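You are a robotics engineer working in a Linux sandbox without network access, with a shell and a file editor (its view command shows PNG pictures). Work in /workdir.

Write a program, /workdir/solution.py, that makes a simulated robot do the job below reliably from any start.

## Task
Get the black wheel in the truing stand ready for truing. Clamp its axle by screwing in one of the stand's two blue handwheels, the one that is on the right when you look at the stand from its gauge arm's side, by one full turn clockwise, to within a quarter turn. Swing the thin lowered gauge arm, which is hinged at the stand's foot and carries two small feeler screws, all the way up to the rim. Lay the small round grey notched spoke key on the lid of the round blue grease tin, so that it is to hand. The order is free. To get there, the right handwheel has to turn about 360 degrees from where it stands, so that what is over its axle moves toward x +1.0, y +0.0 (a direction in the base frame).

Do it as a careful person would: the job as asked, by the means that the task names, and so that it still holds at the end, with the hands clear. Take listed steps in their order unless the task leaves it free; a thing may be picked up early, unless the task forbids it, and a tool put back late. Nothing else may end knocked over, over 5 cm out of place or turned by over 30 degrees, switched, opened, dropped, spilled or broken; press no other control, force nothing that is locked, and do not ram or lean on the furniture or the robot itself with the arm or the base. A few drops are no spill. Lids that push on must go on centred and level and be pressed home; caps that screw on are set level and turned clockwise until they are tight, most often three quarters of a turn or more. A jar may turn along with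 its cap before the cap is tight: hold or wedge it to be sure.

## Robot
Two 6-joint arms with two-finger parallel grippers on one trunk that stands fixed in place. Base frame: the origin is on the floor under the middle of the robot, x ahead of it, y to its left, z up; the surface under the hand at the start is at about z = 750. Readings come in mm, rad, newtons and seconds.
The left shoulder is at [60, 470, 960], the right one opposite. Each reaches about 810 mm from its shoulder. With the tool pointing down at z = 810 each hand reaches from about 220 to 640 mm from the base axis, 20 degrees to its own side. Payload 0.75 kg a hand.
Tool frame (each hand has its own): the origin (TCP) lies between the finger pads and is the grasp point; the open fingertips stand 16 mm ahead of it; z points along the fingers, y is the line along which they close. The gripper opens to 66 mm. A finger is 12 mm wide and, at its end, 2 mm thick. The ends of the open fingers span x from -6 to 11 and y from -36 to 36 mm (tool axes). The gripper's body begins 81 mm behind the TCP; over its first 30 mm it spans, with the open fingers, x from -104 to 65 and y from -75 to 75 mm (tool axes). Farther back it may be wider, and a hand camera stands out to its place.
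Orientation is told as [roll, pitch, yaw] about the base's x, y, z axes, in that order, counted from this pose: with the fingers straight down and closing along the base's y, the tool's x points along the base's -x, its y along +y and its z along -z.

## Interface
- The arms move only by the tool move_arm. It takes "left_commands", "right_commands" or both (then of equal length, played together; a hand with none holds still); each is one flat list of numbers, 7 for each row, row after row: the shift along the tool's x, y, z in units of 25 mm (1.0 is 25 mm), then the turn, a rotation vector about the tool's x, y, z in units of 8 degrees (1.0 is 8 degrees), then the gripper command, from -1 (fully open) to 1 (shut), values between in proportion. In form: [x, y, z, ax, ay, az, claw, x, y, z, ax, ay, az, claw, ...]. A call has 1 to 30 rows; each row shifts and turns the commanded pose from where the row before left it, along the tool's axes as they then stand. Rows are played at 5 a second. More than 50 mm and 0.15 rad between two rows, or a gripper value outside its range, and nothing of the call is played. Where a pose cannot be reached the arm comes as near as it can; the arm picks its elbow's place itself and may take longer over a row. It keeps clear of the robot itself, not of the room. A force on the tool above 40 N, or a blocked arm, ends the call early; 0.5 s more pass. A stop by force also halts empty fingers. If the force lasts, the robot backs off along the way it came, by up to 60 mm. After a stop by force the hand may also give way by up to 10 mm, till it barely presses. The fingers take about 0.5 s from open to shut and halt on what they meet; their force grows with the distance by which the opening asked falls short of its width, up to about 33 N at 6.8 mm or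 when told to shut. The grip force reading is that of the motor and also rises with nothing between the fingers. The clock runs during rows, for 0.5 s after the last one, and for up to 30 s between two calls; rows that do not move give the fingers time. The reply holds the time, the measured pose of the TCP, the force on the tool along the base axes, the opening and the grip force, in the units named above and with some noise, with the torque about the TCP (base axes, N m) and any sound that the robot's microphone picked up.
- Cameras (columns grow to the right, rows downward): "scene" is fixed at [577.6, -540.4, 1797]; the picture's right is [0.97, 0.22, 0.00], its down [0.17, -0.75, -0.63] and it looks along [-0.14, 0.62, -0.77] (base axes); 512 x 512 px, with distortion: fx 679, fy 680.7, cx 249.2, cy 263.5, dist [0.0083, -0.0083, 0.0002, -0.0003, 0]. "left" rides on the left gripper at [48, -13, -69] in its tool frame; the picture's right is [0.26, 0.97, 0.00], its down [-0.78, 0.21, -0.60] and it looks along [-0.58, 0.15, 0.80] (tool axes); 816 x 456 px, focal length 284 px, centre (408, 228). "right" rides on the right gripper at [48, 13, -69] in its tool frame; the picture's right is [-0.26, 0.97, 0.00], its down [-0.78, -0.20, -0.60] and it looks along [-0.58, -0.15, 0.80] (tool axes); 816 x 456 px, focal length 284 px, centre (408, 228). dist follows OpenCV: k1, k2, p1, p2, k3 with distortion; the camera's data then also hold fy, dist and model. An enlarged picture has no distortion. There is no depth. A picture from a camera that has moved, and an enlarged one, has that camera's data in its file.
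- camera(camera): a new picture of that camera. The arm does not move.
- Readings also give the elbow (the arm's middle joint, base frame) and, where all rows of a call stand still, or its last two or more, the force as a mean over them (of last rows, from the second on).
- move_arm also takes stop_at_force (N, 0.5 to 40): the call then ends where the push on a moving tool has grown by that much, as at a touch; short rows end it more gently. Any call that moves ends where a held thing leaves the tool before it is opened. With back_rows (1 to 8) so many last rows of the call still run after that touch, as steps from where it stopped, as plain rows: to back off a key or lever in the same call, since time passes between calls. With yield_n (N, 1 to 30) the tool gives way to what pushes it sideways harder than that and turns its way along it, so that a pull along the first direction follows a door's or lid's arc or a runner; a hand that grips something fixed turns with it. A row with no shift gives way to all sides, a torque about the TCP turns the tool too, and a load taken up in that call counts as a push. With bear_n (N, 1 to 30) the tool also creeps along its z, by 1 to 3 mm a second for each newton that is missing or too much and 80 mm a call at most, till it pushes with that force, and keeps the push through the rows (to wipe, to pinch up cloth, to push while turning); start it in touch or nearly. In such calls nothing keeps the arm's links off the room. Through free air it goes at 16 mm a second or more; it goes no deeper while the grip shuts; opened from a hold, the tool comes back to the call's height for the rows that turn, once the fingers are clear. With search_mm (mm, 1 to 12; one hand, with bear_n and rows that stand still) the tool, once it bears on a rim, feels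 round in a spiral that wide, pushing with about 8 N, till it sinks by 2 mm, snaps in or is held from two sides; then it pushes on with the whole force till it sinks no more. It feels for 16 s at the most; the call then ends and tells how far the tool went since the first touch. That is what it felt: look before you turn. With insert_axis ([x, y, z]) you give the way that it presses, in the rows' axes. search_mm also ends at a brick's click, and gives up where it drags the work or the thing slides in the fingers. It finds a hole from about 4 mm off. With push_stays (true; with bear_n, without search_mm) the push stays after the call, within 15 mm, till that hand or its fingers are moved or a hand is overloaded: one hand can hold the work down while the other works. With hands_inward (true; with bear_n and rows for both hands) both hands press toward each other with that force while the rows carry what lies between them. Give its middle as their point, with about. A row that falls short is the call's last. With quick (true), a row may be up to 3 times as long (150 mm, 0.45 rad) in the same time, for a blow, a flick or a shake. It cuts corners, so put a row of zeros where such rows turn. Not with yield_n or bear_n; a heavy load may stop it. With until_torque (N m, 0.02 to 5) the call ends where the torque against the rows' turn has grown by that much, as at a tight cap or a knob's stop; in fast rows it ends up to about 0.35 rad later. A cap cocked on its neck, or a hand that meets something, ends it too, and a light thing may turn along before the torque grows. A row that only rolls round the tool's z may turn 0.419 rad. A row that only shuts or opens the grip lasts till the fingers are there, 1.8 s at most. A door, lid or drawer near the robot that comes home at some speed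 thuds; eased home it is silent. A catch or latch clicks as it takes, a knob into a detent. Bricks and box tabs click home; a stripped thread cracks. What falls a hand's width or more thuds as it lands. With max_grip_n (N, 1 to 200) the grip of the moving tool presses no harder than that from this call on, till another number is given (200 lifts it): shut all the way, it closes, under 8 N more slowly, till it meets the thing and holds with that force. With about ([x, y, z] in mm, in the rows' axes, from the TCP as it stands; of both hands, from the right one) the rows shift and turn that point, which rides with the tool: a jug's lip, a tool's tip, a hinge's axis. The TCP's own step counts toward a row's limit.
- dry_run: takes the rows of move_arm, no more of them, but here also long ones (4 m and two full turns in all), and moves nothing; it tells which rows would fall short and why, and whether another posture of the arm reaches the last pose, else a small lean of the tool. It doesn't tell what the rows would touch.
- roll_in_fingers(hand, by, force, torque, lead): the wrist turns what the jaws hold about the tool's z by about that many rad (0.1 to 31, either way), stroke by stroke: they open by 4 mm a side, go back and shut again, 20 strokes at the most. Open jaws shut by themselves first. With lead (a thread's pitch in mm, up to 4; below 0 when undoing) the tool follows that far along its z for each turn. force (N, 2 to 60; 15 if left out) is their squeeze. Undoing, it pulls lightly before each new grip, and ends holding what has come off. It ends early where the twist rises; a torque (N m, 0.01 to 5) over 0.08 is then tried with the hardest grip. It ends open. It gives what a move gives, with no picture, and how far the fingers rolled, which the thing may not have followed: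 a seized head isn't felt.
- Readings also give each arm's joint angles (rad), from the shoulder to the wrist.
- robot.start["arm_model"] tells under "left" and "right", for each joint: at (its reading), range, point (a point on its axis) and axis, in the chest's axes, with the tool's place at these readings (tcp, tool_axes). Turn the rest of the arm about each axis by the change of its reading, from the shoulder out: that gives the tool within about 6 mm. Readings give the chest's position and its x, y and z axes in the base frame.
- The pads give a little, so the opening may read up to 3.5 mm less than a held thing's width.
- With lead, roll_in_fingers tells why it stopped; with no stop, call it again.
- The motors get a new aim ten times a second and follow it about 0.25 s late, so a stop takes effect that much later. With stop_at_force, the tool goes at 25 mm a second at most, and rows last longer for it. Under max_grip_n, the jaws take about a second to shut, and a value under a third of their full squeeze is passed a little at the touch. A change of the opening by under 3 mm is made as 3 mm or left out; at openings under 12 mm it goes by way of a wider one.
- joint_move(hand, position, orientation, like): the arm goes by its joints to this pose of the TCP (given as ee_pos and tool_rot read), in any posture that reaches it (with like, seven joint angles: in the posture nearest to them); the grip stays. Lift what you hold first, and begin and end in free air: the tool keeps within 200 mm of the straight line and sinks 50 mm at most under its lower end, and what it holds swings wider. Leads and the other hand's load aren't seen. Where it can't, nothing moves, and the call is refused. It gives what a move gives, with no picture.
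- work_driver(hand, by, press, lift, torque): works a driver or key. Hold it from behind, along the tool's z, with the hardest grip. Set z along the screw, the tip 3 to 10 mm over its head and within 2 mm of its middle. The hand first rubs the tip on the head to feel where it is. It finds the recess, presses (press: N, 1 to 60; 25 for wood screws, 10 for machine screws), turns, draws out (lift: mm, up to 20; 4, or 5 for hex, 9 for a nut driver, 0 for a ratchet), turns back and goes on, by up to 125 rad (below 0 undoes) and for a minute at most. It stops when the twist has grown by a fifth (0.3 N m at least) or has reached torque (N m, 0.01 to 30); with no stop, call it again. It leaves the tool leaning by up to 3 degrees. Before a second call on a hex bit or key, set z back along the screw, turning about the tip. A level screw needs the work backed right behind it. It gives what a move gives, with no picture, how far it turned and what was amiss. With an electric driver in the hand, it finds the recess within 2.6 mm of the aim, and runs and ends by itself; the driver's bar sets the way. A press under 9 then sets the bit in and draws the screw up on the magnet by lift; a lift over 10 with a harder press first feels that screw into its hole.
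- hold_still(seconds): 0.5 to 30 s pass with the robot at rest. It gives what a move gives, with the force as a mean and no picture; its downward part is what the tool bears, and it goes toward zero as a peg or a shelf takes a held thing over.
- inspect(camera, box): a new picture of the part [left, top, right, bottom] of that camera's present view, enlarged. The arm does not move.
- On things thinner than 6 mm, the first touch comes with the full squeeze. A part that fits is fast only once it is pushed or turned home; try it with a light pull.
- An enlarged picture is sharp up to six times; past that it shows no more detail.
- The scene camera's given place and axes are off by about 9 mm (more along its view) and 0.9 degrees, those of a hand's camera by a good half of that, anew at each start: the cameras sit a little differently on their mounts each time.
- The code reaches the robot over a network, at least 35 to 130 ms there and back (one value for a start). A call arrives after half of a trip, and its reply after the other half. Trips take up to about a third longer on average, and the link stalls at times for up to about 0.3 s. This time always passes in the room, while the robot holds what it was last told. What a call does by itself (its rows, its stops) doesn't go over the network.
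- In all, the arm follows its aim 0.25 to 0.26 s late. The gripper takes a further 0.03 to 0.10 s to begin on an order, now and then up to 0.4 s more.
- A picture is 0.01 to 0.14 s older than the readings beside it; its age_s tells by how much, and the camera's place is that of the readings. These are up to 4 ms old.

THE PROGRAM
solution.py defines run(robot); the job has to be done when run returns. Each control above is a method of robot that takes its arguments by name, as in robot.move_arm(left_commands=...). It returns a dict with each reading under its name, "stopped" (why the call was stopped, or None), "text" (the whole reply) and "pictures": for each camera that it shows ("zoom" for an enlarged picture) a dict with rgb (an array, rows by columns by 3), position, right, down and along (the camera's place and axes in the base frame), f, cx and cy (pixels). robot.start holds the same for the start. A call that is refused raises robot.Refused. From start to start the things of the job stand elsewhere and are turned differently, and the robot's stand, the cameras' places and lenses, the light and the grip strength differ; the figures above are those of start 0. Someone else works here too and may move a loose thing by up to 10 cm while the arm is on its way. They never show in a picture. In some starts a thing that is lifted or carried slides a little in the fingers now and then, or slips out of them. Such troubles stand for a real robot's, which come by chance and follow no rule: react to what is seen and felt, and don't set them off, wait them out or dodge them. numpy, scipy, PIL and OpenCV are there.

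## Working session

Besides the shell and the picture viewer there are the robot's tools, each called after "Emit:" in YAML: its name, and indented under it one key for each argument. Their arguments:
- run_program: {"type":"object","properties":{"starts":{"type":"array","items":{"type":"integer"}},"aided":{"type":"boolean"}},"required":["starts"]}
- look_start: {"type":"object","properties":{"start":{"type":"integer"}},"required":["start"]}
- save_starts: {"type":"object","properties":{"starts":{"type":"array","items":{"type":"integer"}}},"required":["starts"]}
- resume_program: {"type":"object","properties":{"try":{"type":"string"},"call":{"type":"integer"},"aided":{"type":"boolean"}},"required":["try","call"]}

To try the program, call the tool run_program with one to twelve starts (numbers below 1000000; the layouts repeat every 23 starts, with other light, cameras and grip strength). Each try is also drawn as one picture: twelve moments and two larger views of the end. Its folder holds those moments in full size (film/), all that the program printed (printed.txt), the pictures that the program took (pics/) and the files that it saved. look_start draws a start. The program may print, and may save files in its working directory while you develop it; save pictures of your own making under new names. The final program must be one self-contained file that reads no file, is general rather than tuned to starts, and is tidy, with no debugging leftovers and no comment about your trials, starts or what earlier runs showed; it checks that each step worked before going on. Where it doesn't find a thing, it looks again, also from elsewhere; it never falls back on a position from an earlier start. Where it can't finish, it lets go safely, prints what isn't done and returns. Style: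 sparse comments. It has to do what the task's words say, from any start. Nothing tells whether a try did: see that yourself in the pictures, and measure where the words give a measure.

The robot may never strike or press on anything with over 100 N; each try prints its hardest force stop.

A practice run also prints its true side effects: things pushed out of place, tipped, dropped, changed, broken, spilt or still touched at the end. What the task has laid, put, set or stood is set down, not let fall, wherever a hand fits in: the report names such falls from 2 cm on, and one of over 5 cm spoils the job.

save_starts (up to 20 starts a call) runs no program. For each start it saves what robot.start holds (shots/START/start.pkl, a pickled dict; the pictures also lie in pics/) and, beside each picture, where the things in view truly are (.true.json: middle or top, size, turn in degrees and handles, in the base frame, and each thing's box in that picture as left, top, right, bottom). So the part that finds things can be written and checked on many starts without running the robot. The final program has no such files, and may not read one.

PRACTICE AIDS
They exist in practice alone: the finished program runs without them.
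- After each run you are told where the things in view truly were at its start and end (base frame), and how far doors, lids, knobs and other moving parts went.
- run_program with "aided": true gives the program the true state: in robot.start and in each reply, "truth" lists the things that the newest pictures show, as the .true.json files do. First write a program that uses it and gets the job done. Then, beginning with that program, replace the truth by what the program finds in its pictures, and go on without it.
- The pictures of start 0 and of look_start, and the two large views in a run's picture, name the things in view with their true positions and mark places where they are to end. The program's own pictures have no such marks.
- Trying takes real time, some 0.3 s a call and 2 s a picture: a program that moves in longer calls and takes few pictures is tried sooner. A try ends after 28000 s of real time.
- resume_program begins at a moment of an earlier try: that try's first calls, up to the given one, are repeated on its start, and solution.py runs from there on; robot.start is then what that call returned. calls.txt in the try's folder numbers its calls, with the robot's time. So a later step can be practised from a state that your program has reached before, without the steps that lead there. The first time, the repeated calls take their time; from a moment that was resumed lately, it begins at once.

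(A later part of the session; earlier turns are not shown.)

```bash
cd /workdir && cat src/head.txt src/kin.py src/vision.py
```

```text
"""Readies the wheel in the truing stand: gauge arm up, axle clamped, spoke key on the grease tin."""
from itertools import groupby, product

import cv2
import numpy as np
from scipy.spatial.transform import Rotation

import numpy as np
from scipy.spatial.transform import Rotation

EX, EY, EZ = np.eye(3)
DOWN = np.diag([-1.0, 1.0, -1.0])
SIDE = {"left": -1.0, "right": 1.0}
LIMITS = np.array([[-2.95, 2.95], [-1.75, 1.2], [0.1, 3.0], [-2.95, 2.95], [-1.8, 2.15], [-2.95, 2.95]])
UPPER_ARM, FOREARM, HAND = np.array([60.0, 0, 300]), 300.0, 200.0


def norm(v):
    return np.linalg.norm(v, axis=-1)


def unit(v):
    v = np.asarray(v, float)
    return v / norm(v)[..., None]


def rot(v):
    return Rotation.from_rotvec(v).as_matrix()


def rotvec(R):
    return Rotation.from_matrix(R).as_rotvec()


def turn(axis, angle):
    return rot(np.multiply.outer(angle, axis))


def axes(z, y):
    z = unit(z)
    y = unit(y - z * np.dot(y, z))
    return np.column_stack([np.cross(y, z), y, z])


def heading(azimuth, dip):
    """Tool axes with the fingers dipping so far below level, and closing along a level line."""
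    return turn(EZ, azimuth) @ turn(EY, np.pi / 2 + dip)


def shoulder(hand):
    return np.array([60.0, -470.0 * SIDE[hand], 960.0])


def links(hand, q):
    """Axes of the upper arm, elbow, wrist, TCP and tool axes, for one or many postures."""
    q, s = np.asarray(q).T, SIDE[hand]
    upper = turn(EZ, s * q[0]) @ turn(EY, q[1])
    fore = upper @ turn(EY, q[2])
    R = fore @ turn(EZ, s * q[3]) @ turn(EY, q[4]) @ turn(EZ, s * q[5])
    elbow = shoulder(hand) + upper @ UPPER_ARM
    wrist = elbow + FOREARM * fore[..., 2]
    return upper, elbow, wrist, wrist + HAND * R[..., 2], R


def tool_pose(hand, q):
    return links(hand, q)[3:]


def jacobian(hand, q):
    """The TCP's shift (mm) and turn for each radian of each joint."""
    p, R = tool_pose(hand, q + 1e-4 * np.eye(7, 6, -1))
    return np.hstack([p[1:] - p[0], rotvec(R[1:] @ R[0].T)]).T / 1e-4


def postures(hand, p, R, spare=0.0):
    """Elbow-up postures for a pose; spare (0 to 1) keeps them off the limits of joints and reach."""
    s, length, offset = SIDE[hand], norm(UPPER_ARM), np.arctan2(UPPER_ARM[0], UPPER_ARM[2])
    d = p - HAND * R[:, 2] - shoulder(hand)
    reach = norm(d)
    if not 80 < reach < length + FOREARM - 3 - 22 * spare or norm(d[:2]) < 110 * spare:
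        return []
    azimuth = np.arctan2(d[1], d[0])
    lift = np.arccos((length ** 2 + reach ** 2 - FOREARM ** 2) / (2 * length * reach))
    lean = np.arctan2(norm(d[:2]), d[2]) - lift - offset
    bend = np.pi + offset - np.arccos((length ** 2 + FOREARM ** 2 - reach ** 2) / (2 * length * FOREARM))
    M = (turn(EZ, azimuth) @ turn(EY, lean + bend)).T @ R
    out = []
    for f in (1, -1):
        q = np.array([s * azimuth, lean, bend, s * np.arctan2(f * M[1, 2], f * M[0, 2]),
                      f * np.arccos(np.clip(M[2, 2], -1, 1)), s * np.arctan2(f * M[2, 1], -f * M[2, 0])])
        room = spare * np.array([0.1, 0.1, 0.1, 0.35, 0.15, 0.35])
        if (q > LIMITS[:, 0] + room).all() and (q < LIMITS[:, 1] - room).all():
            out.append(q)
    return out


def posture_runs(hand, poses, spare=1.0):
    """The ways to follow these poses smoothly, away from the wrist's singular posture."""
    runs = [[q] for q in postures(hand, *poses[0], spare)]
    for pose in poses[1:]:
        if not runs:
            break
        options = postures(hand, *pose, spare)
        runs = [run + [q] for run in runs for q in options if q[4] * run[-1][4] > 0 and np.abs(q - run[-1]).max() < 0.9]
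    return [np.array(run) for run in runs if min(abs(q[4]) for q in run) > 0.35 * spare]
import cv2
import numpy as np
from kin import *


class View:
    """A picture with its camera; R holds the picture's right, down and along as columns."""

    def __init__(self, picture):
        self.rgb = np.ascontiguousarray(picture["rgb"])
        self.h, self.w = self.rgb.shape[:2]
        self.p = np.array(picture["position"], float)
        axes = np.column_stack([picture["right"], picture["down"], picture["along"]])
        self.R = Rotation.from_matrix(axes).as_matrix()
        self.f = np.array([picture["f"], picture.get("fy") or picture["f"]], float)
        self.c = np.array([picture["cx"], picture["cy"]], float)
        self.k = picture.get("dist")
        self.free = np.ones((self.h, self.w), bool)
        tone = np.sqrt(self.rgb.astype(np.float32) + 4)
        tone *= 11 / np.percentile(tone, 75)
        grey = tone.mean(2)
        self.tone = np.dstack([grey, 1.5 * (tone[..., 0] - tone[..., 2]), 2.5 * (tone[..., 1] - grey)])

    def distortion(self, xy):
        if self.k is None:
            return 1.0
        r2 = np.minimum((xy ** 2).sum(-1, keepdims=True), 2)
        return 1 + r2 * (self.k[0] + r2 * self.k[1])

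    def pixels(self, local):
        xy = local[..., :2] / np.maximum(local[..., 2:], 1)
        return xy * self.distortion(xy) * self.f + self.c

    def project(self, points):
        return self.pixels((np.asarray(points) - self.p) @ self.R)

    def ray(self, uv):
        xy = (np.asarray(uv, float) - self.c) / self.f
        xy = xy / self.distortion(xy)
        return unit(np.concatenate([xy, np.ones_like(xy[..., :1])], -1) @ self.R.T)

    def on_level(self, uv, z):
        d = self.ray(uv)
        return self.p + d * (z - self.p[2]) / np.minimum(d[..., 2:], -1e-3)

    def sees(self, uv):
        u, v = uv[..., 0], uv[..., 1]
        inside = (u > 2) & (u < self.w - 3) & (v > 2) & (v < self.h - 3)
        return inside & self.free[np.clip(v, 0, self.h - 1).astype(int), np.clip(u, 0, self.w - 1).astype(int)]

    def edge_maps(self, spread):
        """For 16 directions: how near a dark-to-light (or, less, any) edge of that direction is."""
        smooth = cv2.GaussianBlur(self.tone, (0, 0), 0.9)
        gx, gy = (cv2.Sobel(smooth, -1, a, 1 - a, scale=1 / 8) for a in (1, 0))
        power = (gx ** 2 + gy ** 2).sum(2)
        size = 2 * int(spread) + 1
        disc = cv2.getStructuringElement(cv2.MORPH_ELLIPSE, (size, size))
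        maps = []
        for a in np.arange(16) * np.pi / 8:
            g = gx * np.float32(np.cos(a)) + gy * np.float32(np.sin(a))
            along = (g ** 2).sum(2)
            e = along / (along + 0.12) * (along / (power + 1e-6)) ** 4 * np.where(g[..., 0] > 0, 1, 0.45)
            e = cv2.dilate(e.astype(np.float32) * self.free, disc)
            maps.append(cv2.GaussianBlur(e, (0, 0), max(0.6, 0.6 * spread)))
        maps = np.array(maps)
        maps -= 0.8 * maps.mean(0)
        return maps * self.free


def sample(image, uv):
    uv = np.asarray(uv, np.float32)
    flat = uv.reshape(-1, uv.shape[-2], 2)
    out = cv2.remap(image, flat[..., 0], flat[..., 1], cv2.INTER_LINEAR, borderMode=cv2.BORDER_REPLICATE)
    return out.reshape(uv.shape[:-1] + image.shape[2:])


class Shape:
    """Short pieces of swept convex sections, whose outlines are matched to edges."""

    CORNERS = 6

    def __init__(self, centre, tangent, section=None, radius=0.0, weight=1.0, outward=None):
        n = len(centre)
        self.centre, self.tangent = np.array(centre, float), unit(tangent) * np.ones((n, 1))
        section = np.zeros((n, 1, 3)) if section is None else np.asarray(section, float) * np.ones((n, 1, 1))
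        self.section = section[:, np.arange(self.CORNERS) % section.shape[1]]
        self.radius, self.weight = radius * np.ones(n), weight * np.ones(n)
        self.outward = np.zeros((n, 3)) if outward is None else outward * np.ones((n, 1))

    def __add__(self, other):
        both = object.__new__(Shape)
        both.__dict__ = {k: np.concatenate([v, other.__dict__[k]]) for k, v in self.__dict__.items()}
        return both

    def placed(self, R, t):
        out = object.__new__(Shape)
        out.__dict__ = {k: v @ R.T if v.ndim > 1 else v for k, v in self.__dict__.items()}
        out.centre = out.centre + t
        return out

    def outline(self, eye):
        """Outline points seen from eye, with their tangents, outward normals and weights."""
        across = unit(np.cross(self.tangent, self.centre - eye) + 1e-9)
        parts = []
        for n in (across, -across):
            corner = np.einsum("ikj,ij->ik", self.section, n).argmax(1)
            points = self.centre + self.section[np.arange(len(n)), corner] + self.radius[:, None] * n
            keep = (self.outward * n).sum(1) >= 0
            parts.append((points[keep], self.tangent[keep], n[keep], self.weight[keep]))
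        return [np.concatenate(x) for x in zip(*parts)]


def bar(path, step, **kind):
    centre, tangent = [], []
    path = np.array(path, float)
    for a, b in zip(path, path[1:]):
        n = max(1, round(np.linalg.norm(b - a) / step))
        centre += [a + (b - a) * (i + 0.5) / n for i in range(n)]
        tangent += [b - a] * n
    return Shape(centre, tangent, **kind)


def ring(middle, axis, radius, count, profile=((0, 0),), thickness=0.0, weight=1.0, side=0):
    """profile lists (radial, axial) corners; side keeps only the outer (1) or inner (-1) outline."""
    axis = unit(axis)
    a = unit(np.cross(axis, [0.6, 0, 0.8] if abs(axis[1]) > 0.5 else [0, 1, 0]))
    angle = (np.arange(count) + 0.5) * 2 * np.pi / count
    out = np.outer(np.cos(angle), a) + np.outer(np.sin(angle), np.cross(axis, a))
    section = np.stack([r * out + h * axis for r, h in profile], 1)
    return Shape(middle + radius * out, np.cross(axis, out), section, thickness, weight, side * out)


def image_outline(view, shape):
    """The outline in the picture: 3D points, pixels, pixel normals and weights of what is in sight."""
    points, tangent, normal, weight = shape.outline(view.p)
    uv = view.project(points)
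    t = unit(view.project(points + tangent) - uv + 1e-9)
    n = np.column_stack([t[:, 1], -t[:, 0]])
    n *= np.sign(((view.project(points + normal) - uv) * n).sum(1, keepdims=True))
    ahead = (points - view.p) @ view.R[:, 2] > 25
    return points[ahead], uv[ahead], n[ahead], weight[ahead]


def direction_bins(n):
    return np.round(np.arctan2(n[..., 1], n[..., 0]) * 8 / np.pi).astype(int) % 16


def map_score(maps, bins, uv, weight):
    h, w = maps.shape[1:]
    u, v = (uv[..., 0] + 0.5).astype(int), (uv[..., 1] + 0.5).astype(int)
    inside = (u >= 0) & (u < w) & (v >= 0) & (v < h)
    return (maps[bins, np.clip(v, 0, h - 1), np.clip(u, 0, w - 1)] * inside) @ weight


def edge_strength(view, uv, n, reach):
    """Edge strength (0 to 1) at offsets along each normal."""
    offsets = np.arange(-reach - 1, reach + 1.01, 0.5)
    t = np.column_stack([-n[:, 1], n[:, 0]])
    line = uv[:, None] + offsets[:, None] * n[:, None]
    profile = sum(sample(view.tone, line + s * t[:, None]) for s in (-2, -1, 0, 1, 2)) / 5
    g = (profile[:, 4:] - profile[:, :-4]) / 2
    power = (g ** 2).sum(2)
    peak = power / (cv2.dilate(power, np.ones((1, 5))) + 1e-6)
    return offsets[2:-2], power / (power + 0.1) * peak ** 3 * np.where(g[..., 0] > 0, 1, 0.5)


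def fit_edges(view, shape_at, x, sigma, widths=(4, 3, 2, 1.5, 1, 1), prior=None):
    """Adjusts x until the outline of shape_at(x) lies on edges. Gives x and the share that does."""
    x, sigma = np.array(x, float), np.array(sigma, float)
    prior = x.copy() if prior is None else prior
    for width in widths:
        points, uv, n, weight = image_outline(view, shape_at(x))
        weight = weight * view.sees(uv)
        if weight.sum() < 5:
            return x, 0.0
        offsets, strength = edge_strength(view, uv, n, int(2.5 * width) + 1)
        belief = strength * np.exp(-0.5 * (offsets / width) ** 2)
        total = belief.sum(1)
        shift = belief @ offsets / (total + 1e-6)
        J = shape_at.jacobian(view, x, points, n)
        w = weight * total / (total + 0.6) / (1 + width ** 2)
        H = J.T @ (J * w[:, None]) + np.diag(sigma ** -2)
        x = x + np.linalg.solve(H, J.T @ (w * shift) + (prior - x) / sigma ** 2)
    return x, edge_support(view, shape_at(x))[0]


def edge_support(view, shape, width=1.2):
    """The share of the outline in sight that lies on an edge, and the share that is in sight."""
    _, uv, n, weight = image_outline(view, shape)
    seen = weight * view.sees(uv)
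    if seen.sum() < 5:
        return 0.0, 0.0
    offsets, strength = edge_strength(view, uv, n, 3)
    best = (strength * np.exp(-0.5 * (offsets / width) ** 2)).max(1)
    return best @ seen / seen.sum(), seen.sum() / weight.sum()


class Rigid:
    """A shape shifted by x[:3] and turned by the rotation vector x[3:] about a pivot."""

    def __init__(self, shape, pivot):
        self.shape, self.pivot = shape, np.array(pivot, float)

    def motion(self, x):
        R = rot(x[3:6])
        return R, self.pivot - R @ self.pivot + R @ x[:3]

    def __call__(self, x):
        return self.shape.placed(*self.motion(x))

    def jacobian(self, view, x, points, n):
        uv = view.project(points)
        slope = np.column_stack([((view.project(points + e) - uv) * n).sum(1) for e in np.eye(3)])
        return np.hstack([slope, np.cross(points - self.pivot, slope)])


def search_rigid(view, body, sigma, count=20000, keep=6, spread=4):
    """The best fit of a rigid body within about 2.5 sigma of where it is given."""
    sigma = np.array(sigma, float)
    rng = np.random.default_rng(0)
    points, uv, n, weight = image_outline(view, body.shape)
    near = np.flatnonzero((np.abs(uv - [view.w / 2, view.h / 2]) < [view.w / 2 + 40, view.h / 2 + 40]).all(1))
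    if len(near) < 10:
        return np.zeros(6), 0.0
    near = rng.permutation(near)[:260]
    points, bins, weight = points[near] - body.pivot, direction_bins(n[near]), weight[near] / weight[near].sum()

    def score(maps, xs):
        out = []
        for part in np.array_split(xs, len(xs) // 2000 + 1):
            turn = rot(part[:, 3:]).transpose(0, 2, 1) @ view.R
            local = (points + part[:, None, :3]) @ turn + (body.pivot - view.p) @ view.R
            out.append(map_score(maps, bins, view.pixels(local.astype(np.float32)), weight))
        return np.concatenate(out) - 0.003 * ((xs / sigma) ** 2).sum(1)

    maps = view.edge_maps(spread)
    xs = rng.normal(size=(count, 6)) * sigma * 1.1
    xs = xs[np.argsort(-score(maps, xs))[:40]]
    for step, size in ((0.3, spread), (0.18, spread), (0.12, spread / 2), (0.06, spread / 2)):
        maps = maps if step != 0.12 else view.edge_maps(size)
        trials = xs[:, None] + rng.normal(size=(len(xs), 120, 6)) * sigma * step
        trials[:, 0] = xs
        scores = score(maps, trials.reshape(-1, 6)).reshape(len(xs), -1)
        xs = trials[np.arange(len(xs)), scores.argmax(1)][np.argsort(-scores.max(1))]
    fits = [fit_edges(view, body, x, sigma, prior=np.zeros(6)) for x in xs[:keep]]
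    return max(fits, key=lambda fit: fit[1] - 0.003 * ((fit[0] / sigma) ** 2).sum())
```

```bash
cd /workdir && cat src/model.py src/detect.py src/room.py
```

```text
from vision import *

TABLE = 750.0
TIN_RADIUS, TIN_HEIGHT, LID_DEPTH = 60.0, 72.0, 4.0
KEY_RADIUS, KEY_BORE, KEY_HEIGHT = 17.5, 11.0, 7.0

# The stand's axes start at the wheel's middle: x away from the gauge arm, y along the axle to the left.
AXLE_HEIGHT, LEAN = 348.4, 0.048
RIM_RADIUS = 209.0
RIGHT_WHEEL, LEFT_WHEEL = -139.6 * EY, 153.7 * EY
WHEEL_RADIUS, LOBES = 34.1, 7
HINGE = np.array([-18.0, 17, -260])
SWING = np.radians(30.2)
RODS = {"right": np.array([[-18, -25, -260], [-86, -28, -282], [-241, -34, -224], [-261, -33.5, -186]]),
        "left": np.array([[-18, 59, -260], [-85, 54, -282], [-241, 34, -224], [-261, 33.5, -186]])}
FEELERS = np.array([[-261, -48.5, -186], [-261, 48.5, -186]])


def stand_axes(yaw):
    return rot(yaw * EZ) @ rot(LEAN * EX)


def swung(points, lift):
    return (points - HINGE) @ rot(lift * EY).T + HINGE


def rim_shape():
    profile = [(r, side * h) for r, h in ((0, 14.5), (-8, 14.5), (-12.7, 9.4)) for side in (1, -1)]
    return ring(np.zeros(3), EY, RIM_RADIUS, 72, profile)


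def gauge_shape(lift):
    shape = bar(swung(RODS["left"], lift), 12, radius=2.2) + bar(swung(RODS["right"], lift), 12, radius=2.2)
    for knob in swung(FEELERS, lift):
        shape += ring(knob, EY, 10, 10, [(0, 3.6), (0, -3.6)], side=1)
    return shape


def frame_shape():
    wheels = [ring(at, EY, WHEEL_RADIUS, 28, thickness=6.3, side=1) for at in (RIGHT_WHEEL, LEFT_WHEEL)]
    return rim_shape() + wheels[0] + wheels[1]


def stand_shape(lift):
    return frame_shape() + gauge_shape(lift)


def handwheel_shape(phase):
    """The right handwheel as seen from outside, its lobes at the given angle from the stand's x."""
    def rim(angle):
        radius = WHEEL_RADIUS + 1.7 * np.cos(LOBES * (angle - phase))
        return radius[:, None] * (np.outer(np.cos(angle), EX) + np.outer(np.sin(angle), EZ))

    angle = np.arange(56) * 2 * np.pi / 56
    shape = Shape(RIGHT_WHEEL + rim(angle), rim(angle + 0.01) - rim(angle), radius=6.3, outward=rim(angle))
    for a in phase + np.arange(LOBES) * 2 * np.pi / LOBES:
        shape += ring(RIGHT_WHEEL + [21.6 * np.cos(a), -3, 21.6 * np.sin(a)], EY, 7.1, 8, side=-1)
    return shape


def tin_shape(foot):
    top = foot + TIN_HEIGHT * EZ
    body = ring(top, EZ, TIN_RADIUS, 48, [(0, 0), (0, -TIN_HEIGHT)], side=1)
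    return body + ring(top, EZ, TIN_RADIUS, 40, side=1, weight=0.6) + ring(top, EZ, 54, 40, side=-1, weight=0.6)


def key_shape(foot):
    wall = KEY_RADIUS - KEY_BORE
    top = foot + KEY_HEIGHT * EZ
    body = ring(top, EZ, KEY_RADIUS, 36, [(0, 0), (0, -KEY_HEIGHT), (-wall, 0), (-wall, -KEY_HEIGHT)])
    return body + ring(top, EZ, KEY_RADIUS, 24, side=1, weight=0.6) + ring(top, EZ, KEY_BORE, 24, side=-1, weight=0.6)


def finger_corners(width, side):
    corners = np.array([[13.8, 14.8, -14], [8.2, 0, 16], [-2.1, 0, 16], [-19.6, 4.7, -34]])
    return (corners + width / 2 * EY) * [1, side, 1]


def finger_shape(width):
    parts = []
    for side in (1, -1):
        corners = finger_corners(width, side)
        for i, outward in enumerate(([1, 0, 0.3], [0, 0, 1], [-1, -side, 0])):
            parts.append(bar(corners[i:i + 2], 3, outward=np.array(outward, float)))
    return sum(parts[1:], parts[0])
from model import *


def local_maxima(score, size, count):
    peaks = np.argwhere((score >= cv2.dilate(score, np.ones((size, size)))) & (score > 0))
    return peaks[np.argsort(-score[tuple(peaks.T)])[:count]]


def find_stand(view, lift=0.0):
    """The stand's middle and yaw, and how well its outline is borne out."""
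    maps = view.edge_maps(4)
    shape = stand_shape(lift)
    height = TABLE + AXLE_HEIGHT
    cell = np.array([[x, y, 0] for x in np.arange(-66, 67, 12) for y in np.arange(-66, 67, 12)], np.float32)
    found = []
    for yaw in np.radians(np.arange(-90, 91, 6)):
        turned = shape.placed(stand_axes(yaw), np.zeros(3))
        for middle in [np.array([x, y, height]) for x in np.arange(320, 900, 144) for y in np.arange(-720, 721, 144)]:
            points, uv, n, weight = (a[::3] for a in image_outline(view, turned.placed(np.eye(3), middle)))
            if view.sees(uv).sum() < 30:
                continue
            scores = map_score(maps, direction_bins(n), view.project(points + cell[:, None]), weight / weight.sum())
            found.append((scores.max(), middle + cell[scores.argmax()], yaw))
    found.sort(key=lambda f: -f[0])
    fits = []
    for _, middle, yaw in found[:10]:
        body = Rigid(shape.placed(stand_axes(yaw), middle), middle)
        x, support = fit_edges(view, body, np.zeros(6), [20, 20, 15, 0.012, 0.012, 0.06], (5, 5, 4, 3, 3, 2, 2, 1, 1))
        fits.append((support * edge_support(view, body(x))[1] ** 0.5, middle + x[:3], yaw + x[5]))
    if not fits:
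        return None, 0.0, 0.0
    support, middle, yaw = max(fits, key=lambda f: f[0])
    return np.array([middle[0], middle[1], height]), yaw, support


def level_grid(z, low, high, step):
    x, y = np.meshgrid(np.arange(low[0], high[0], step), np.arange(low[1], high[1], step), indexing="ij")
    return np.dstack([x, y, np.full(x.shape, z)])


def from_above(view, image, grid):
    """The image laid onto a level grid, and where it is in sight."""
    uv = view.project(grid)
    return sample(image, uv), view.sees(uv) & ((grid - view.p) @ view.R[:, 2] > 30)


def band_mean(image, seen, inner, outer, step, sector=None):
    r = int(outer / step) + 1
    x, y = np.mgrid[-r:r + 1, -r:r + 1] * step
    kernel = np.clip((outer - np.hypot(x, y)) / step + 0.5, 0, 1) * np.clip((np.hypot(x, y) - inner) / step + 0.5, 0, 1)
    if sector is not None:
        kernel = kernel * (np.cos(np.arctan2(y, x) - sector) > 0.8)
    kernel = (kernel / kernel.sum()).astype(np.float32)
    share = cv2.filter2D(seen.astype(np.float32), -1, kernel, borderType=cv2.BORDER_CONSTANT)
    return cv2.filter2D(image * seen, -1, kernel, borderType=cv2.BORDER_CONSTANT) / np.maximum(share, 0.05), share


def tin_blue(rgb):
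    r, g, b = (cv2.GaussianBlur(rgb, (0, 0), 0.8).astype(np.float32) + 6).transpose(2, 0, 1)
    cyan = np.clip(((g - r) / (b - r + 1e-3) - 0.25) / 0.15, 0, 1)
    return np.clip(((b - r) / (b + r) - 0.06) / 0.08, 0, 1) * cyan


def tin_candidates(view, low, high):
    """Places where a blue patch of the tin's size stands, the likeliest first."""
    blue = tin_blue(view.rgb)
    grid = level_grid(TABLE + TIN_HEIGHT, low - 140, high + 140, 4.0)
    lid, seen = from_above(view, blue, grid)
    foot, foot_seen = from_above(view, blue, grid - TIN_HEIGHT * EZ)
    top, share = band_mean(lid, seen, -9, 55, 4.0)
    bottom = band_mean(foot, foot_seen, -9, 55, 4.0)[0]
    around = band_mean(lid, seen, 110, 135, 4.0)[0]
    score = (top + bottom) / 2 * np.clip(share * 2, 0, 1) - around - 0.35
    return [grid[i, j] - TIN_HEIGHT * EZ for i, j in local_maxima(score, 25, 3)]


def key_candidates(view, level, low, high, count=5):
    """Places where a ring of the key's size stands out from the level it would lie on."""
    step = 1.5
    grid = level_grid(level + KEY_HEIGHT * 0.6, low - 30, high + 30, step)
    rgb = np.log(view.rgb.astype(np.float32) + 10)
    flat, seen = from_above(view, rgb, grid)
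    ground = cv2.medianBlur(np.clip(flat * 45, 0, 255).astype(np.uint8), 51).astype(np.float32) / 45
    change = flat - ground
    shade = change.mean(2)
    odd = np.abs(shade) + 3 * np.abs(change[..., 0] - change[..., 2])
    odd = np.minimum(odd, 0.8).astype(np.float32)
    arcs = np.sort([band_mean(odd, seen, 11.5, 17, step, a)[0] for a in np.arange(8) * np.pi / 4], 0)
    ring_mean, share = band_mean(odd, seen, 11.5, 17, step)
    hole, outside = band_mean(odd, seen, -9, 6, step)[0], band_mean(odd, seen, 22, 30, step)[0]
    score = ((ring_mean + arcs[1]) / 2 - 0.5 * hole - outside) * (share > 0.8)
    return [(grid[i, j] * [1, 1, 0] + level * EZ, score[i, j]) for i, j in local_maxima(score, 21, count)]
from model import *

BODY_BALLS = np.array([[0, 0, -168, 40], [0, 0, -132, 40], [-55, 0, -110, 27], [-82, 0, -103, 27], [50, 0, -86, 26]]
                      + [[x, y, -97, 23] for x in (-12, 12) for y in (-56, -19, 19, 56)], float)
FINGER_BALLS = np.array([[3, 1, 11, 6], [2, 4, 0, 9], [1, 8, -16, 13], [0, 14, -38, 19], [0, 18, -64, 23]], float)
JOINT_WEIGHTS = np.array([1, 1, 0.8, 0.35, 0.4, 0.25])


def arm_balls(hand, q, width):
    """Centres and radii of balls that cover the arm: 9 for the links, then the hand, the fingers last."""
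    upper, elbow, wrist, tcp, R = links(hand, np.atleast_2d(q))
    fingers = [(FINGER_BALLS + [0, width / 2, 0, 0]) * [1, side, 1, 1] for side in (1, -1)]
    tool = np.vstack([BODY_BALLS, *fingers])
    centres = [shoulder(hand) + upper[:, :, 2] * s for s in (110, 200, 285)]
    centres += [elbow + (wrist - elbow) * s for s in np.linspace(0, 1, 6)]
    centres = np.concatenate([np.stack(centres, 1), tcp[:, None] + tool[:, :3] @ R.transpose(0, 2, 1)], 1)
    return centres, np.r_[np.full(9, 38.0), tool[:, 3]]


def beyond(*excess):
    e = np.stack(excess)
    return np.sqrt((np.maximum(e, 0) ** 2).sum(0)) + np.minimum(e.max(0), 0)


def from_segment(points, a, b):
    s = np.clip((points - a) @ (b - a) / np.dot(b - a, b - a), 0, 1)
    return norm(points - a - s[..., None] * (b - a))


class Room:
    """What is known of the bench, in the coordinates of the arms' readings."""

    def __init__(self, middle, yaw):
        self.middle, self.axes = middle, stand_axes(yaw)
        self.yaw, self.lift, self.tin = yaw, 0.0, None
        self.arms = {}

    def place(self, local):
        return self.middle + local @ self.axes.T

    def distances(self, points, hand):
        local = (points - self.middle) @ self.axes
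        u, v, w = np.moveaxis(local, -1, 0)
        x, y, z = np.moveaxis(points, -1, 0)
        r = np.hypot(u, w)
        rods = [swung(rod, self.lift) for rod in RODS.values()]
        parts = {
            "wheel": beyond(r - RIM_RADIUS, np.abs(v) - 15 - 20 * np.clip(1 - r / RIM_RADIUS, 0, 1)),
            "posts": beyond(np.abs(u) - 18, np.abs(v - 7) - 120, w - 18),
            "handwheel": beyond(r - 42, np.abs(v - RIGHT_WHEEL[1]) - 10),
            "other handwheel": beyond(r - 42, np.abs(v - LEFT_WHEEL[1]) - 15),
            "rods": np.min([from_segment(local, a, b) for rod in rods for a, b in zip(rod, rod[1:])], 0) - 3,
            "feelers": from_segment(local, *swung(FEELERS, self.lift)) - 11,
            "board": beyond(-u - 128, z - TABLE - 28),
            "clutter": beyond(-u - 100, z - TABLE - 80),
            "clutter right": beyond(-u - 230, v + 240, z - TABLE - 150),
            "clutter left": beyond(-u - 400, 560 - v, z - TABLE - 150),
            "table": z - TABLE,
            "trunk": beyond(x - 175, z - 835),
            "mounts": beyond(np.hypot(x - 60, np.abs(y) - 470) - np.where(z < 930, 70, 45), z - 990),
            "mast": np.hypot(x + 150, y) - 110,
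        }
        if self.tin is not None:
            parts["tin"] = beyond(norm(points[..., :2] - self.tin[:2]) - TIN_RADIUS, z - self.tin[2] - TIN_HEIGHT)
        for other, q in self.arms.items():
            if other != hand:
                _, elbow, wrist, tcp, R = links(other, q)
                bones = [(shoulder(other), elbow, 50), (elbow, wrist, 45), (tcp - 110 * R[:, 2], tcp - 70 * R[:, 2], 100)]
                parts["other arm"] = np.min([from_segment(points, a, b) - size for a, b, size in bones], 0)
        return parts

    def clearance(self, hand, q, width=66.0, touching=()):
        """The least gap (mm) for each posture; the fingers may touch the parts named."""
        centres, radii = arm_balls(hand, q, width)
        parts = self.distances(centres, hand)
        parts["mounts"][:, :3] = np.inf
        parts["itself"] = from_segment_each(centres, shoulder(hand), centres[:, 2]) - 20
        parts["itself"][:, :9] = np.inf
        for name in touching:
            if name in parts:
                parts[name][:, -2 * len(FINGER_BALLS):] = np.inf
        return np.min([(gap - radii).min(1) for gap in parts.values()], 0)

    def route(self, hand, start, goal, width, margin=55.0):
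        """Postures to pass through, joined by straight joint moves; None if no clear way is found."""
        ends = np.minimum(self.clearance(hand, [start, goal], width), margin)
        end_balls = arm_balls(hand, [start, goal], width)[0]

        def rate(vias, steps=12):
            knots = np.concatenate([np.tile(start, (len(vias), 1, 1)), vias, np.tile(goal, (len(vias), 1, 1))], 1)
            s = np.linspace(0, 1, steps, endpoint=False)[:, None]
            q = (knots[:, :-1, None] + s * np.diff(knots, axis=1)[:, :, None]).reshape(-1, 6)
            balls = arm_balls(hand, q, width)[0]
            wanted = np.min([end + 0.25 * norm(balls - b).mean(1) for end, b in zip(ends, end_balls)], 0)
            gap = self.clearance(hand, q, width).reshape(len(vias), -1)
            lack = np.maximum(np.minimum(wanted, margin).reshape(gap.shape) - gap, 0)
            length = norm(np.diff(knots, axis=1) * JOINT_WEIGHTS).sum(1)
            return length + 0.1 * lack.max(1) + 0.3 * lack.mean(1), lack.max(1), gap.min(1)

        straight = start + np.outer([1 / 3, 2 / 3], goal - start)
        if rate(straight[None], 30)[1][0] < 8:
            return [goal]
        rng = np.random.default_rng(0)
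        folded = straight * [1, 0, 0, 1, 1, 1] + [0, -0.8, 1.9, 0, 0, 0]
        best = None
        for vias in (straight, folded, (straight + folded) / 2):
            for spread in (0.4, 0.3, 0.2, 0.15, 0.1, 0.07, 0.05, 0.03):
                noise = (rng.normal(size=(70, 2, 6)) + rng.normal(size=(70, 1, 6))) * spread / JOINT_WEIGHTS ** 0.5
                noise[50:] = (straight - vias) * rng.uniform(0, 0.8, (20, 2, 1))
                trials = np.clip(vias + 0.6 * noise, LIMITS[:, 0] + 0.05, LIMITS[:, 1] - 0.05)
                trials[0] = vias
                vias = trials[rate(trials)[0].argmin()]
            cost, lack, gap = (a[0] for a in rate(vias[None], 40))
            if best is None or cost < best[0]:
                best = cost, gap, vias
            if lack < 8:
                break
        return [*best[2], goal] if best[1] > min(ends.min() - 6, 20) else None


def from_segment_each(points, a, ends):
    d = (ends - a)[:, None]
    s = np.clip(((points - a) * d).sum(-1) / (d * d).sum(-1), 0, 1)
    return norm(points - a - s[..., None] * d)
```

```bash
cd /workdir && cat src/arm.py src/devlog.py
```

```text
from room import *
from detect import *

OPEN = 66.0
STIFFNESS = 1000 * np.array([200, 250, 220, 80, 80, 40])


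class Trouble(Exception):
    pass


def trail(hand, q, side):
    """How far each joint is off its command, by sag and friction, while it moves to this side."""
    band = np.array([0.003, 0.0035 + 4e-5 * norm((links(hand, q)[2] - shoulder(hand))[:2]), 0.009, 0.002, 0.003, 0.002])
    return np.array([0, band[1] + 0.002, 0.006, 0, 0, 0]) - side * band


def best_agreement(hand, q, p, R):
    """The posture that agrees best with the noisy readings of both joints and tool."""
    p0, R0 = tool_pose(hand, q)
    weight = np.repeat([0.008, 1.0], 3)
    J = weight[:, None] * jacobian(hand, q)
    return q + np.linalg.solve(J.T @ J + np.eye(6), J.T @ (weight * np.r_[p - p0, rotvec(R @ R0.T)]))


def in_steps(hand, a, b, length, angle):
    """Postures after a, up to b, between which the tool moves and turns by no more than given."""
    p, R = tool_pose(hand, np.linspace(a, b, 9))
    turns = norm(rotvec(R[1:] @ R[:-1].transpose(0, 2, 1)))
    steps = max(8 * norm(np.diff(p, axis=0)).max() / length, 8 * turns.max() / angle, np.abs(b - a).max() / 0.2)
    return list(np.linspace(a, b, int(steps) + 2)[1:])


class Arm:
    """One arm. Poses are given with their true axes; tilt holds how these differ from the read ones."""

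    def __init__(self, robot, hand, room):
        self.robot, self.hand, self.room = robot, hand, room
        self.take(robot.start)
        self.home = self.aim = self.q
        self.aim_known = False
        self.opening = OPEN
        self.tilt = np.eye(3)
        self.mount, self.calibrated = np.zeros(6), False
        lens = self.tool_view(robot.start["pictures"][hand])
        self.lens = lens.p, lens.R

    def take(self, reply):
        def value(name):
            return np.array(reply[f"{self.hand}_{name}"], float)

        self.p, self.width, self.force = value("ee_pos"), float(value("width")), value("wrist_force")
        self.read_axes = Rotation.from_euler("xyz", value("tool_rot")).as_matrix() @ DOWN
        self.q = best_agreement(self.hand, np.delete(value("joint angles"), 2), self.p, self.read_axes)
        self.room.arms[self.hand] = self.q
        self.stopped = reply["stopped"] or ("out of reach" if "out of reach" in reply["text"] else None)
        if self.stopped:
            self.aim, self.aim_known = self.q, False
        dev_reply(self, reply)  # DEV

    @property
    def R(self):
        return self.tilt @ self.read_axes

    def commands(self, path):
        """The commands under which the soft joints follow a path."""
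        lag, anchor = self.q - self.aim, self.q
        side = np.where(lag > trail(self.hand, self.q, 0), -1, 1)
        extra = lag - trail(self.hand, self.q, side)
        out = []
        for q in path:
            moving = np.abs(q - anchor) > 0.002
            now = np.where(moving, np.sign(q - anchor), side)
            kept = (now == side) * side * np.minimum(side * extra, 0.003) * np.exp(-np.abs(q - anchor) / 0.1)
            side, extra, anchor = now, np.where(moving, kept, extra), np.where(moving, q, anchor)
            out.append(q - trail(self.hand, q, side) - extra)
        self.dev_side = side  # DEV
        return out

    def rows(self, commands, **options):
        steps = [q for a, b in zip([self.aim] + commands, commands) for q in in_steps(self.hand, a, b, 46, 0.14)]
        for first in range(0, len(steps), 30):
            p, R = tool_pose(self.hand, [self.aim] + steps[first:first + 30])
            shifts = np.einsum("nji,nj->ni", R[:-1], np.diff(p, axis=0)) / 25
            turns = rotvec(R[:-1].transpose(0, 2, 1) @ R[1:]) / np.radians(8)
            rows = np.column_stack([shifts, turns, np.full(len(shifts), 1 - 2 * self.opening / OPEN)])
            self.aim = steps[first:first + 30][-1]
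            self.take(self.robot.move_arm(**{f"{self.hand}_commands": rows.ravel().round(6).tolist()}, **options))
            if self.stopped:
                return

    def joint_move(self, q, halvings=3):
        p, R = tool_pose(self.hand, q)
        try:
            reply = self.robot.joint_move(hand=self.hand, position=p.tolist(), like=np.insert(q, 2, 0).tolist(),
                                          orientation=Rotation.from_matrix(R @ DOWN).as_euler("xyz").tolist())
        except self.robot.Refused:
            dev_note("refused", self.q, q)  # DEV
            if not halvings:
                raise
            self.joint_move((self.aim + q) / 2, halvings - 1)
            return self.joint_move(q, halvings - 1)
        self.aim, self.aim_known = q, True
        self.take(reply)

    def check(self):
        if self.stopped:
            raise Trouble(f"the {self.hand} arm was stopped: {self.stopped}")

    def travel(self, goal, step=30.0):
        """Goes a clear way to a posture: by rows, but by its joints where the wrist is nearly straight."""
        route = self.room.route(self.hand, self.q, goal, self.width)
        if route is None:
            raise Trouble(f"no clear way for the {self.hand} arm")
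        if np.abs(goal - self.q).max() > 1.2:
            self.tilt = np.eye(3)
        dev_note("route", len(route), self.room.clearance(self.hand, [self.q] + route, self.width))  # DEV
        path = self.commands([q for a, b in zip([self.q] + route, route) for q in in_steps(self.hand, a, b, step, 0.12)])
        bend = np.abs([q[4] for q in [self.q] + path])
        by_joints = np.minimum(bend[1:], bend[:-1]) < 0.22
        by_joints[0] |= not self.aim_known
        for straight, part in groupby(zip(by_joints, path), key=lambda item: item[0]):
            part = [q for _, q in part]
            if straight:
                for q in part[::-5][::-1]:
                    self.joint_move(q)
                    self.check()
            else:
                self.rows(part)
                self.check()
        dev_note("  arrived", (self.q - goal) * 1000, self.p - tool_pose(self.hand, goal)[0])  # DEV

    def posture(self, p, R, like):
        options = postures(self.hand, p, self.tilt.T @ R)
        if not options:
            raise Trouble(f"a pose is out of the {self.hand} arm's reach")
        return min(options, key=lambda q: norm(q - like))

    def trace(self, poses, pushes=None, **options):
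        """Goes through poses that lie close together, a row each, pushing with the given forces."""
        path = [self.q]
        for pose in poses:
            path.append(self.posture(*pose, path[-1]))
            if np.abs(path[-1] - path[-2]).max() > 1.0:
                raise Trouble(f"the {self.hand} wrist cannot follow")
        commands = self.commands(path[1:])
        if pushes is not None:
            commands = [q + push @ jacobian(self.hand, q)[:3] / STIFFNESS for q, push in zip(commands, pushes)]
        self.rows(commands, **options)
        dev_note("      off", self.p - poses[-1][0], np.degrees(rotvec(self.R @ poses[-1][1].T)))  # DEV

    def relax(self):
        self.rows([self.q - trail(self.hand, self.q, 0)])

    def line(self, p, R=None, step=18.0, **options):
        twist = np.zeros(3) if R is None else rotvec(R @ self.R.T)
        n = int(max(norm(p - self.p) / step, norm(twist) / 0.09)) + 1
        self.trace([(self.p + (p - self.p) * s, rot(twist * s) @ self.R) for s in np.arange(1, n + 1) / n], **options)

    def line_to(self, p, R=None, within=3.0, step=18.0, tries=3):
        """A straight move, repeated till the readings agree with it."""
        R = self.R if R is None else R
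        for _ in range(tries):
            if norm(p - self.p) < within and norm(rotvec(R @ self.R.T)) < 0.03:
                break
            self.line(p, R, step)
            self.check()

    def grip(self, opening, **options):
        self.opening = opening
        self.rows([self.aim] * 2, **options)
        return self.width

    def tool_view(self, picture):
        """The hand's picture with its camera in tool axes, corrected for its mount."""
        view = View(picture)
        view.p, view.R = self.read_axes.T @ (view.p - self.p), self.read_axes.T @ view.R
        if not self.calibrated and self.width > 60:
            fingers = Rigid(finger_shape(self.width), view.p)
            x, support = search_rigid(view, fingers, [6, 6, 8, 0.005, 0.005, 0.005], count=8000, keep=3, spread=5)
            dev_note("mount", x[:3], support)  # DEV
            self.mount, self.calibrated = x, support > 0.8
        view.p, view.R = view.p - self.mount[:3], rot(self.mount[3:]).T @ view.R
        covered = np.zeros((view.h, view.w), np.uint8)
        for side in (1, -1):
            a, t1, t2, b = view.project(finger_corners(self.width, side))
            a, b = t1 + 3000 * unit(a - t1), t2 + 3000 * unit(b - t2)
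            cv2.fillPoly(covered, [np.array([a, t1, t2, b, a + b - t1]).astype(np.int32)], 1)
        size = 2 * int(view.f[0] / 70) + 1
        view.free = cv2.dilate(covered, np.ones((size, size))) == 0
        return view

    def look(self, box=None):
        if box is None:
            picture = self.robot.camera(camera=self.hand)["pictures"][self.hand]
        else:
            picture = self.robot.inspect(camera=self.hand, box=box)["pictures"]["zoom"]
        view = self.tool_view(picture)
        view.p, view.R = self.p + self.R @ view.p, self.R @ view.R
        return view

    def accept(self, view, x):
        """Takes a fit about the TCP as a correction of the hand's axes; gives the thing's shift."""
        back = rot(x[3:6]).T
        self.tilt = back @ self.tilt
        view.p, view.R = self.p + back @ (view.p - self.p), back @ view.R
        return x[:3]

    def viewpoints(self, target, eyes, like=None, enough=70.0):
        """Clear postures that aim the camera at a target from one of the (cost, place) eyes, the best first."""
        like = self.q if like is None else like
        options = []
        for cost, eye in eyes:
            for R in axes(target - eye, np.cross(target - eye, [0.1, 1, 0.2])) @ turn(EZ, np.arange(24) * np.pi / 12):
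                R = R @ self.lens[1].T
                options += [(cost, q) for q in postures(self.hand, eye - R @ self.lens[0], R, 0.5) if abs(q[4]) > 0.35]
        if not options:
            return []
        cost, q = (np.array(a) for a in zip(*options))
        gap = self.room.clearance(self.hand, q)
        score = np.minimum(gap, enough) - cost - 30 * norm((q - like) * JOINT_WEIGHTS)
        chosen = []
        for i in np.argsort(-score):
            if len(chosen) < 3 and gap[i] > 0.6 * enough and all(norm((q[i] - c) * JOINT_WEIGHTS) > 0.25 for c in chosen):
                chosen.append(q[i])
        return chosen

    def observe(self, viewpoints, measure):
        """What measure first makes out from one of the viewpoints, or None."""
        for q in viewpoints:
            self.travel(q)
            found = measure(self)
            if found is not None:
                return found
        return None
import pickle as _pickle, time as _time
np.set_printoptions(precision=1, suppress=True, linewidth=200)
_N = [0]
_OUT = open("dev.txt", "w")
def dev_note(*a):
    print(*[round(float(x), 2) if isinstance(x, (float, np.floating)) else x for x in a], file=_OUT, flush=True)
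_T = {}
_LOG = open("joints.pkl", "wb")
def dev_reply(arm, r):
    lag = (arm.q - arm.aim) * 1000 if hasattr(arm, "aim") else 0
    dev_note("   ", arm.hand[0], r["time_s"], arm.p, "lag", np.round(lag), "F", arm.force.round(), "w", arm.width, r["stopped"] or "", [l for l in r["text"].split("\n") if ("sound" in l or "reach" in l or "heard" in l)] or "")
    if hasattr(arm, "aim"):
        _pickle.dump((arm.hand, r["time_s"], arm.aim, arm.q, arm.force, r[arm.hand + "_ft_torque"], getattr(arm, "dev_side", None), arm.width, arm.aim_known), _LOG); _LOG.flush()
    for t in r.get("truth") or []:
        if t["name"] in ("right handwheel", "gauge arm", "round spoke key", "blue grease tin"):
            v = t.get("now", t["centre"])
            if _T.get(t["name"]) != v:
                _T[t["name"]] = v
                dev_note("TRUE", t["name"], v)
def dev_view(tag, view, shape=None, **extra):
    _N[0] += 1
    im = view.rgb.copy()
    if shape is not None:
        _, uv, n, w = image_outline(view, shape)
        for p, q, s in zip(uv, n, view.sees(uv)):
            if s:
                t = np.array([-q[1], q[0]]) * 1.5
                cv2.line(im, tuple(((p - t) * 16).astype(int)), tuple(((p + t) * 16).astype(int)), (0, 255, 0), 1, cv2.LINE_AA, 4)
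    cv2.imwrite("v%02d_%s.jpg" % (_N[0], tag), im[..., ::-1])
    d = {k: v for k, v in view.__dict__.items() if k != "tone"}
    d["free"] = np.packbits(d["free"]); d["rgb"] = cv2.imencode(".png", d["rgb"])[1]
    _pickle.dump((d, extra), open("v%02d_%s.pkl" % (_N[0], tag), "wb"))
    dev_note("view", _N[0], tag)
```

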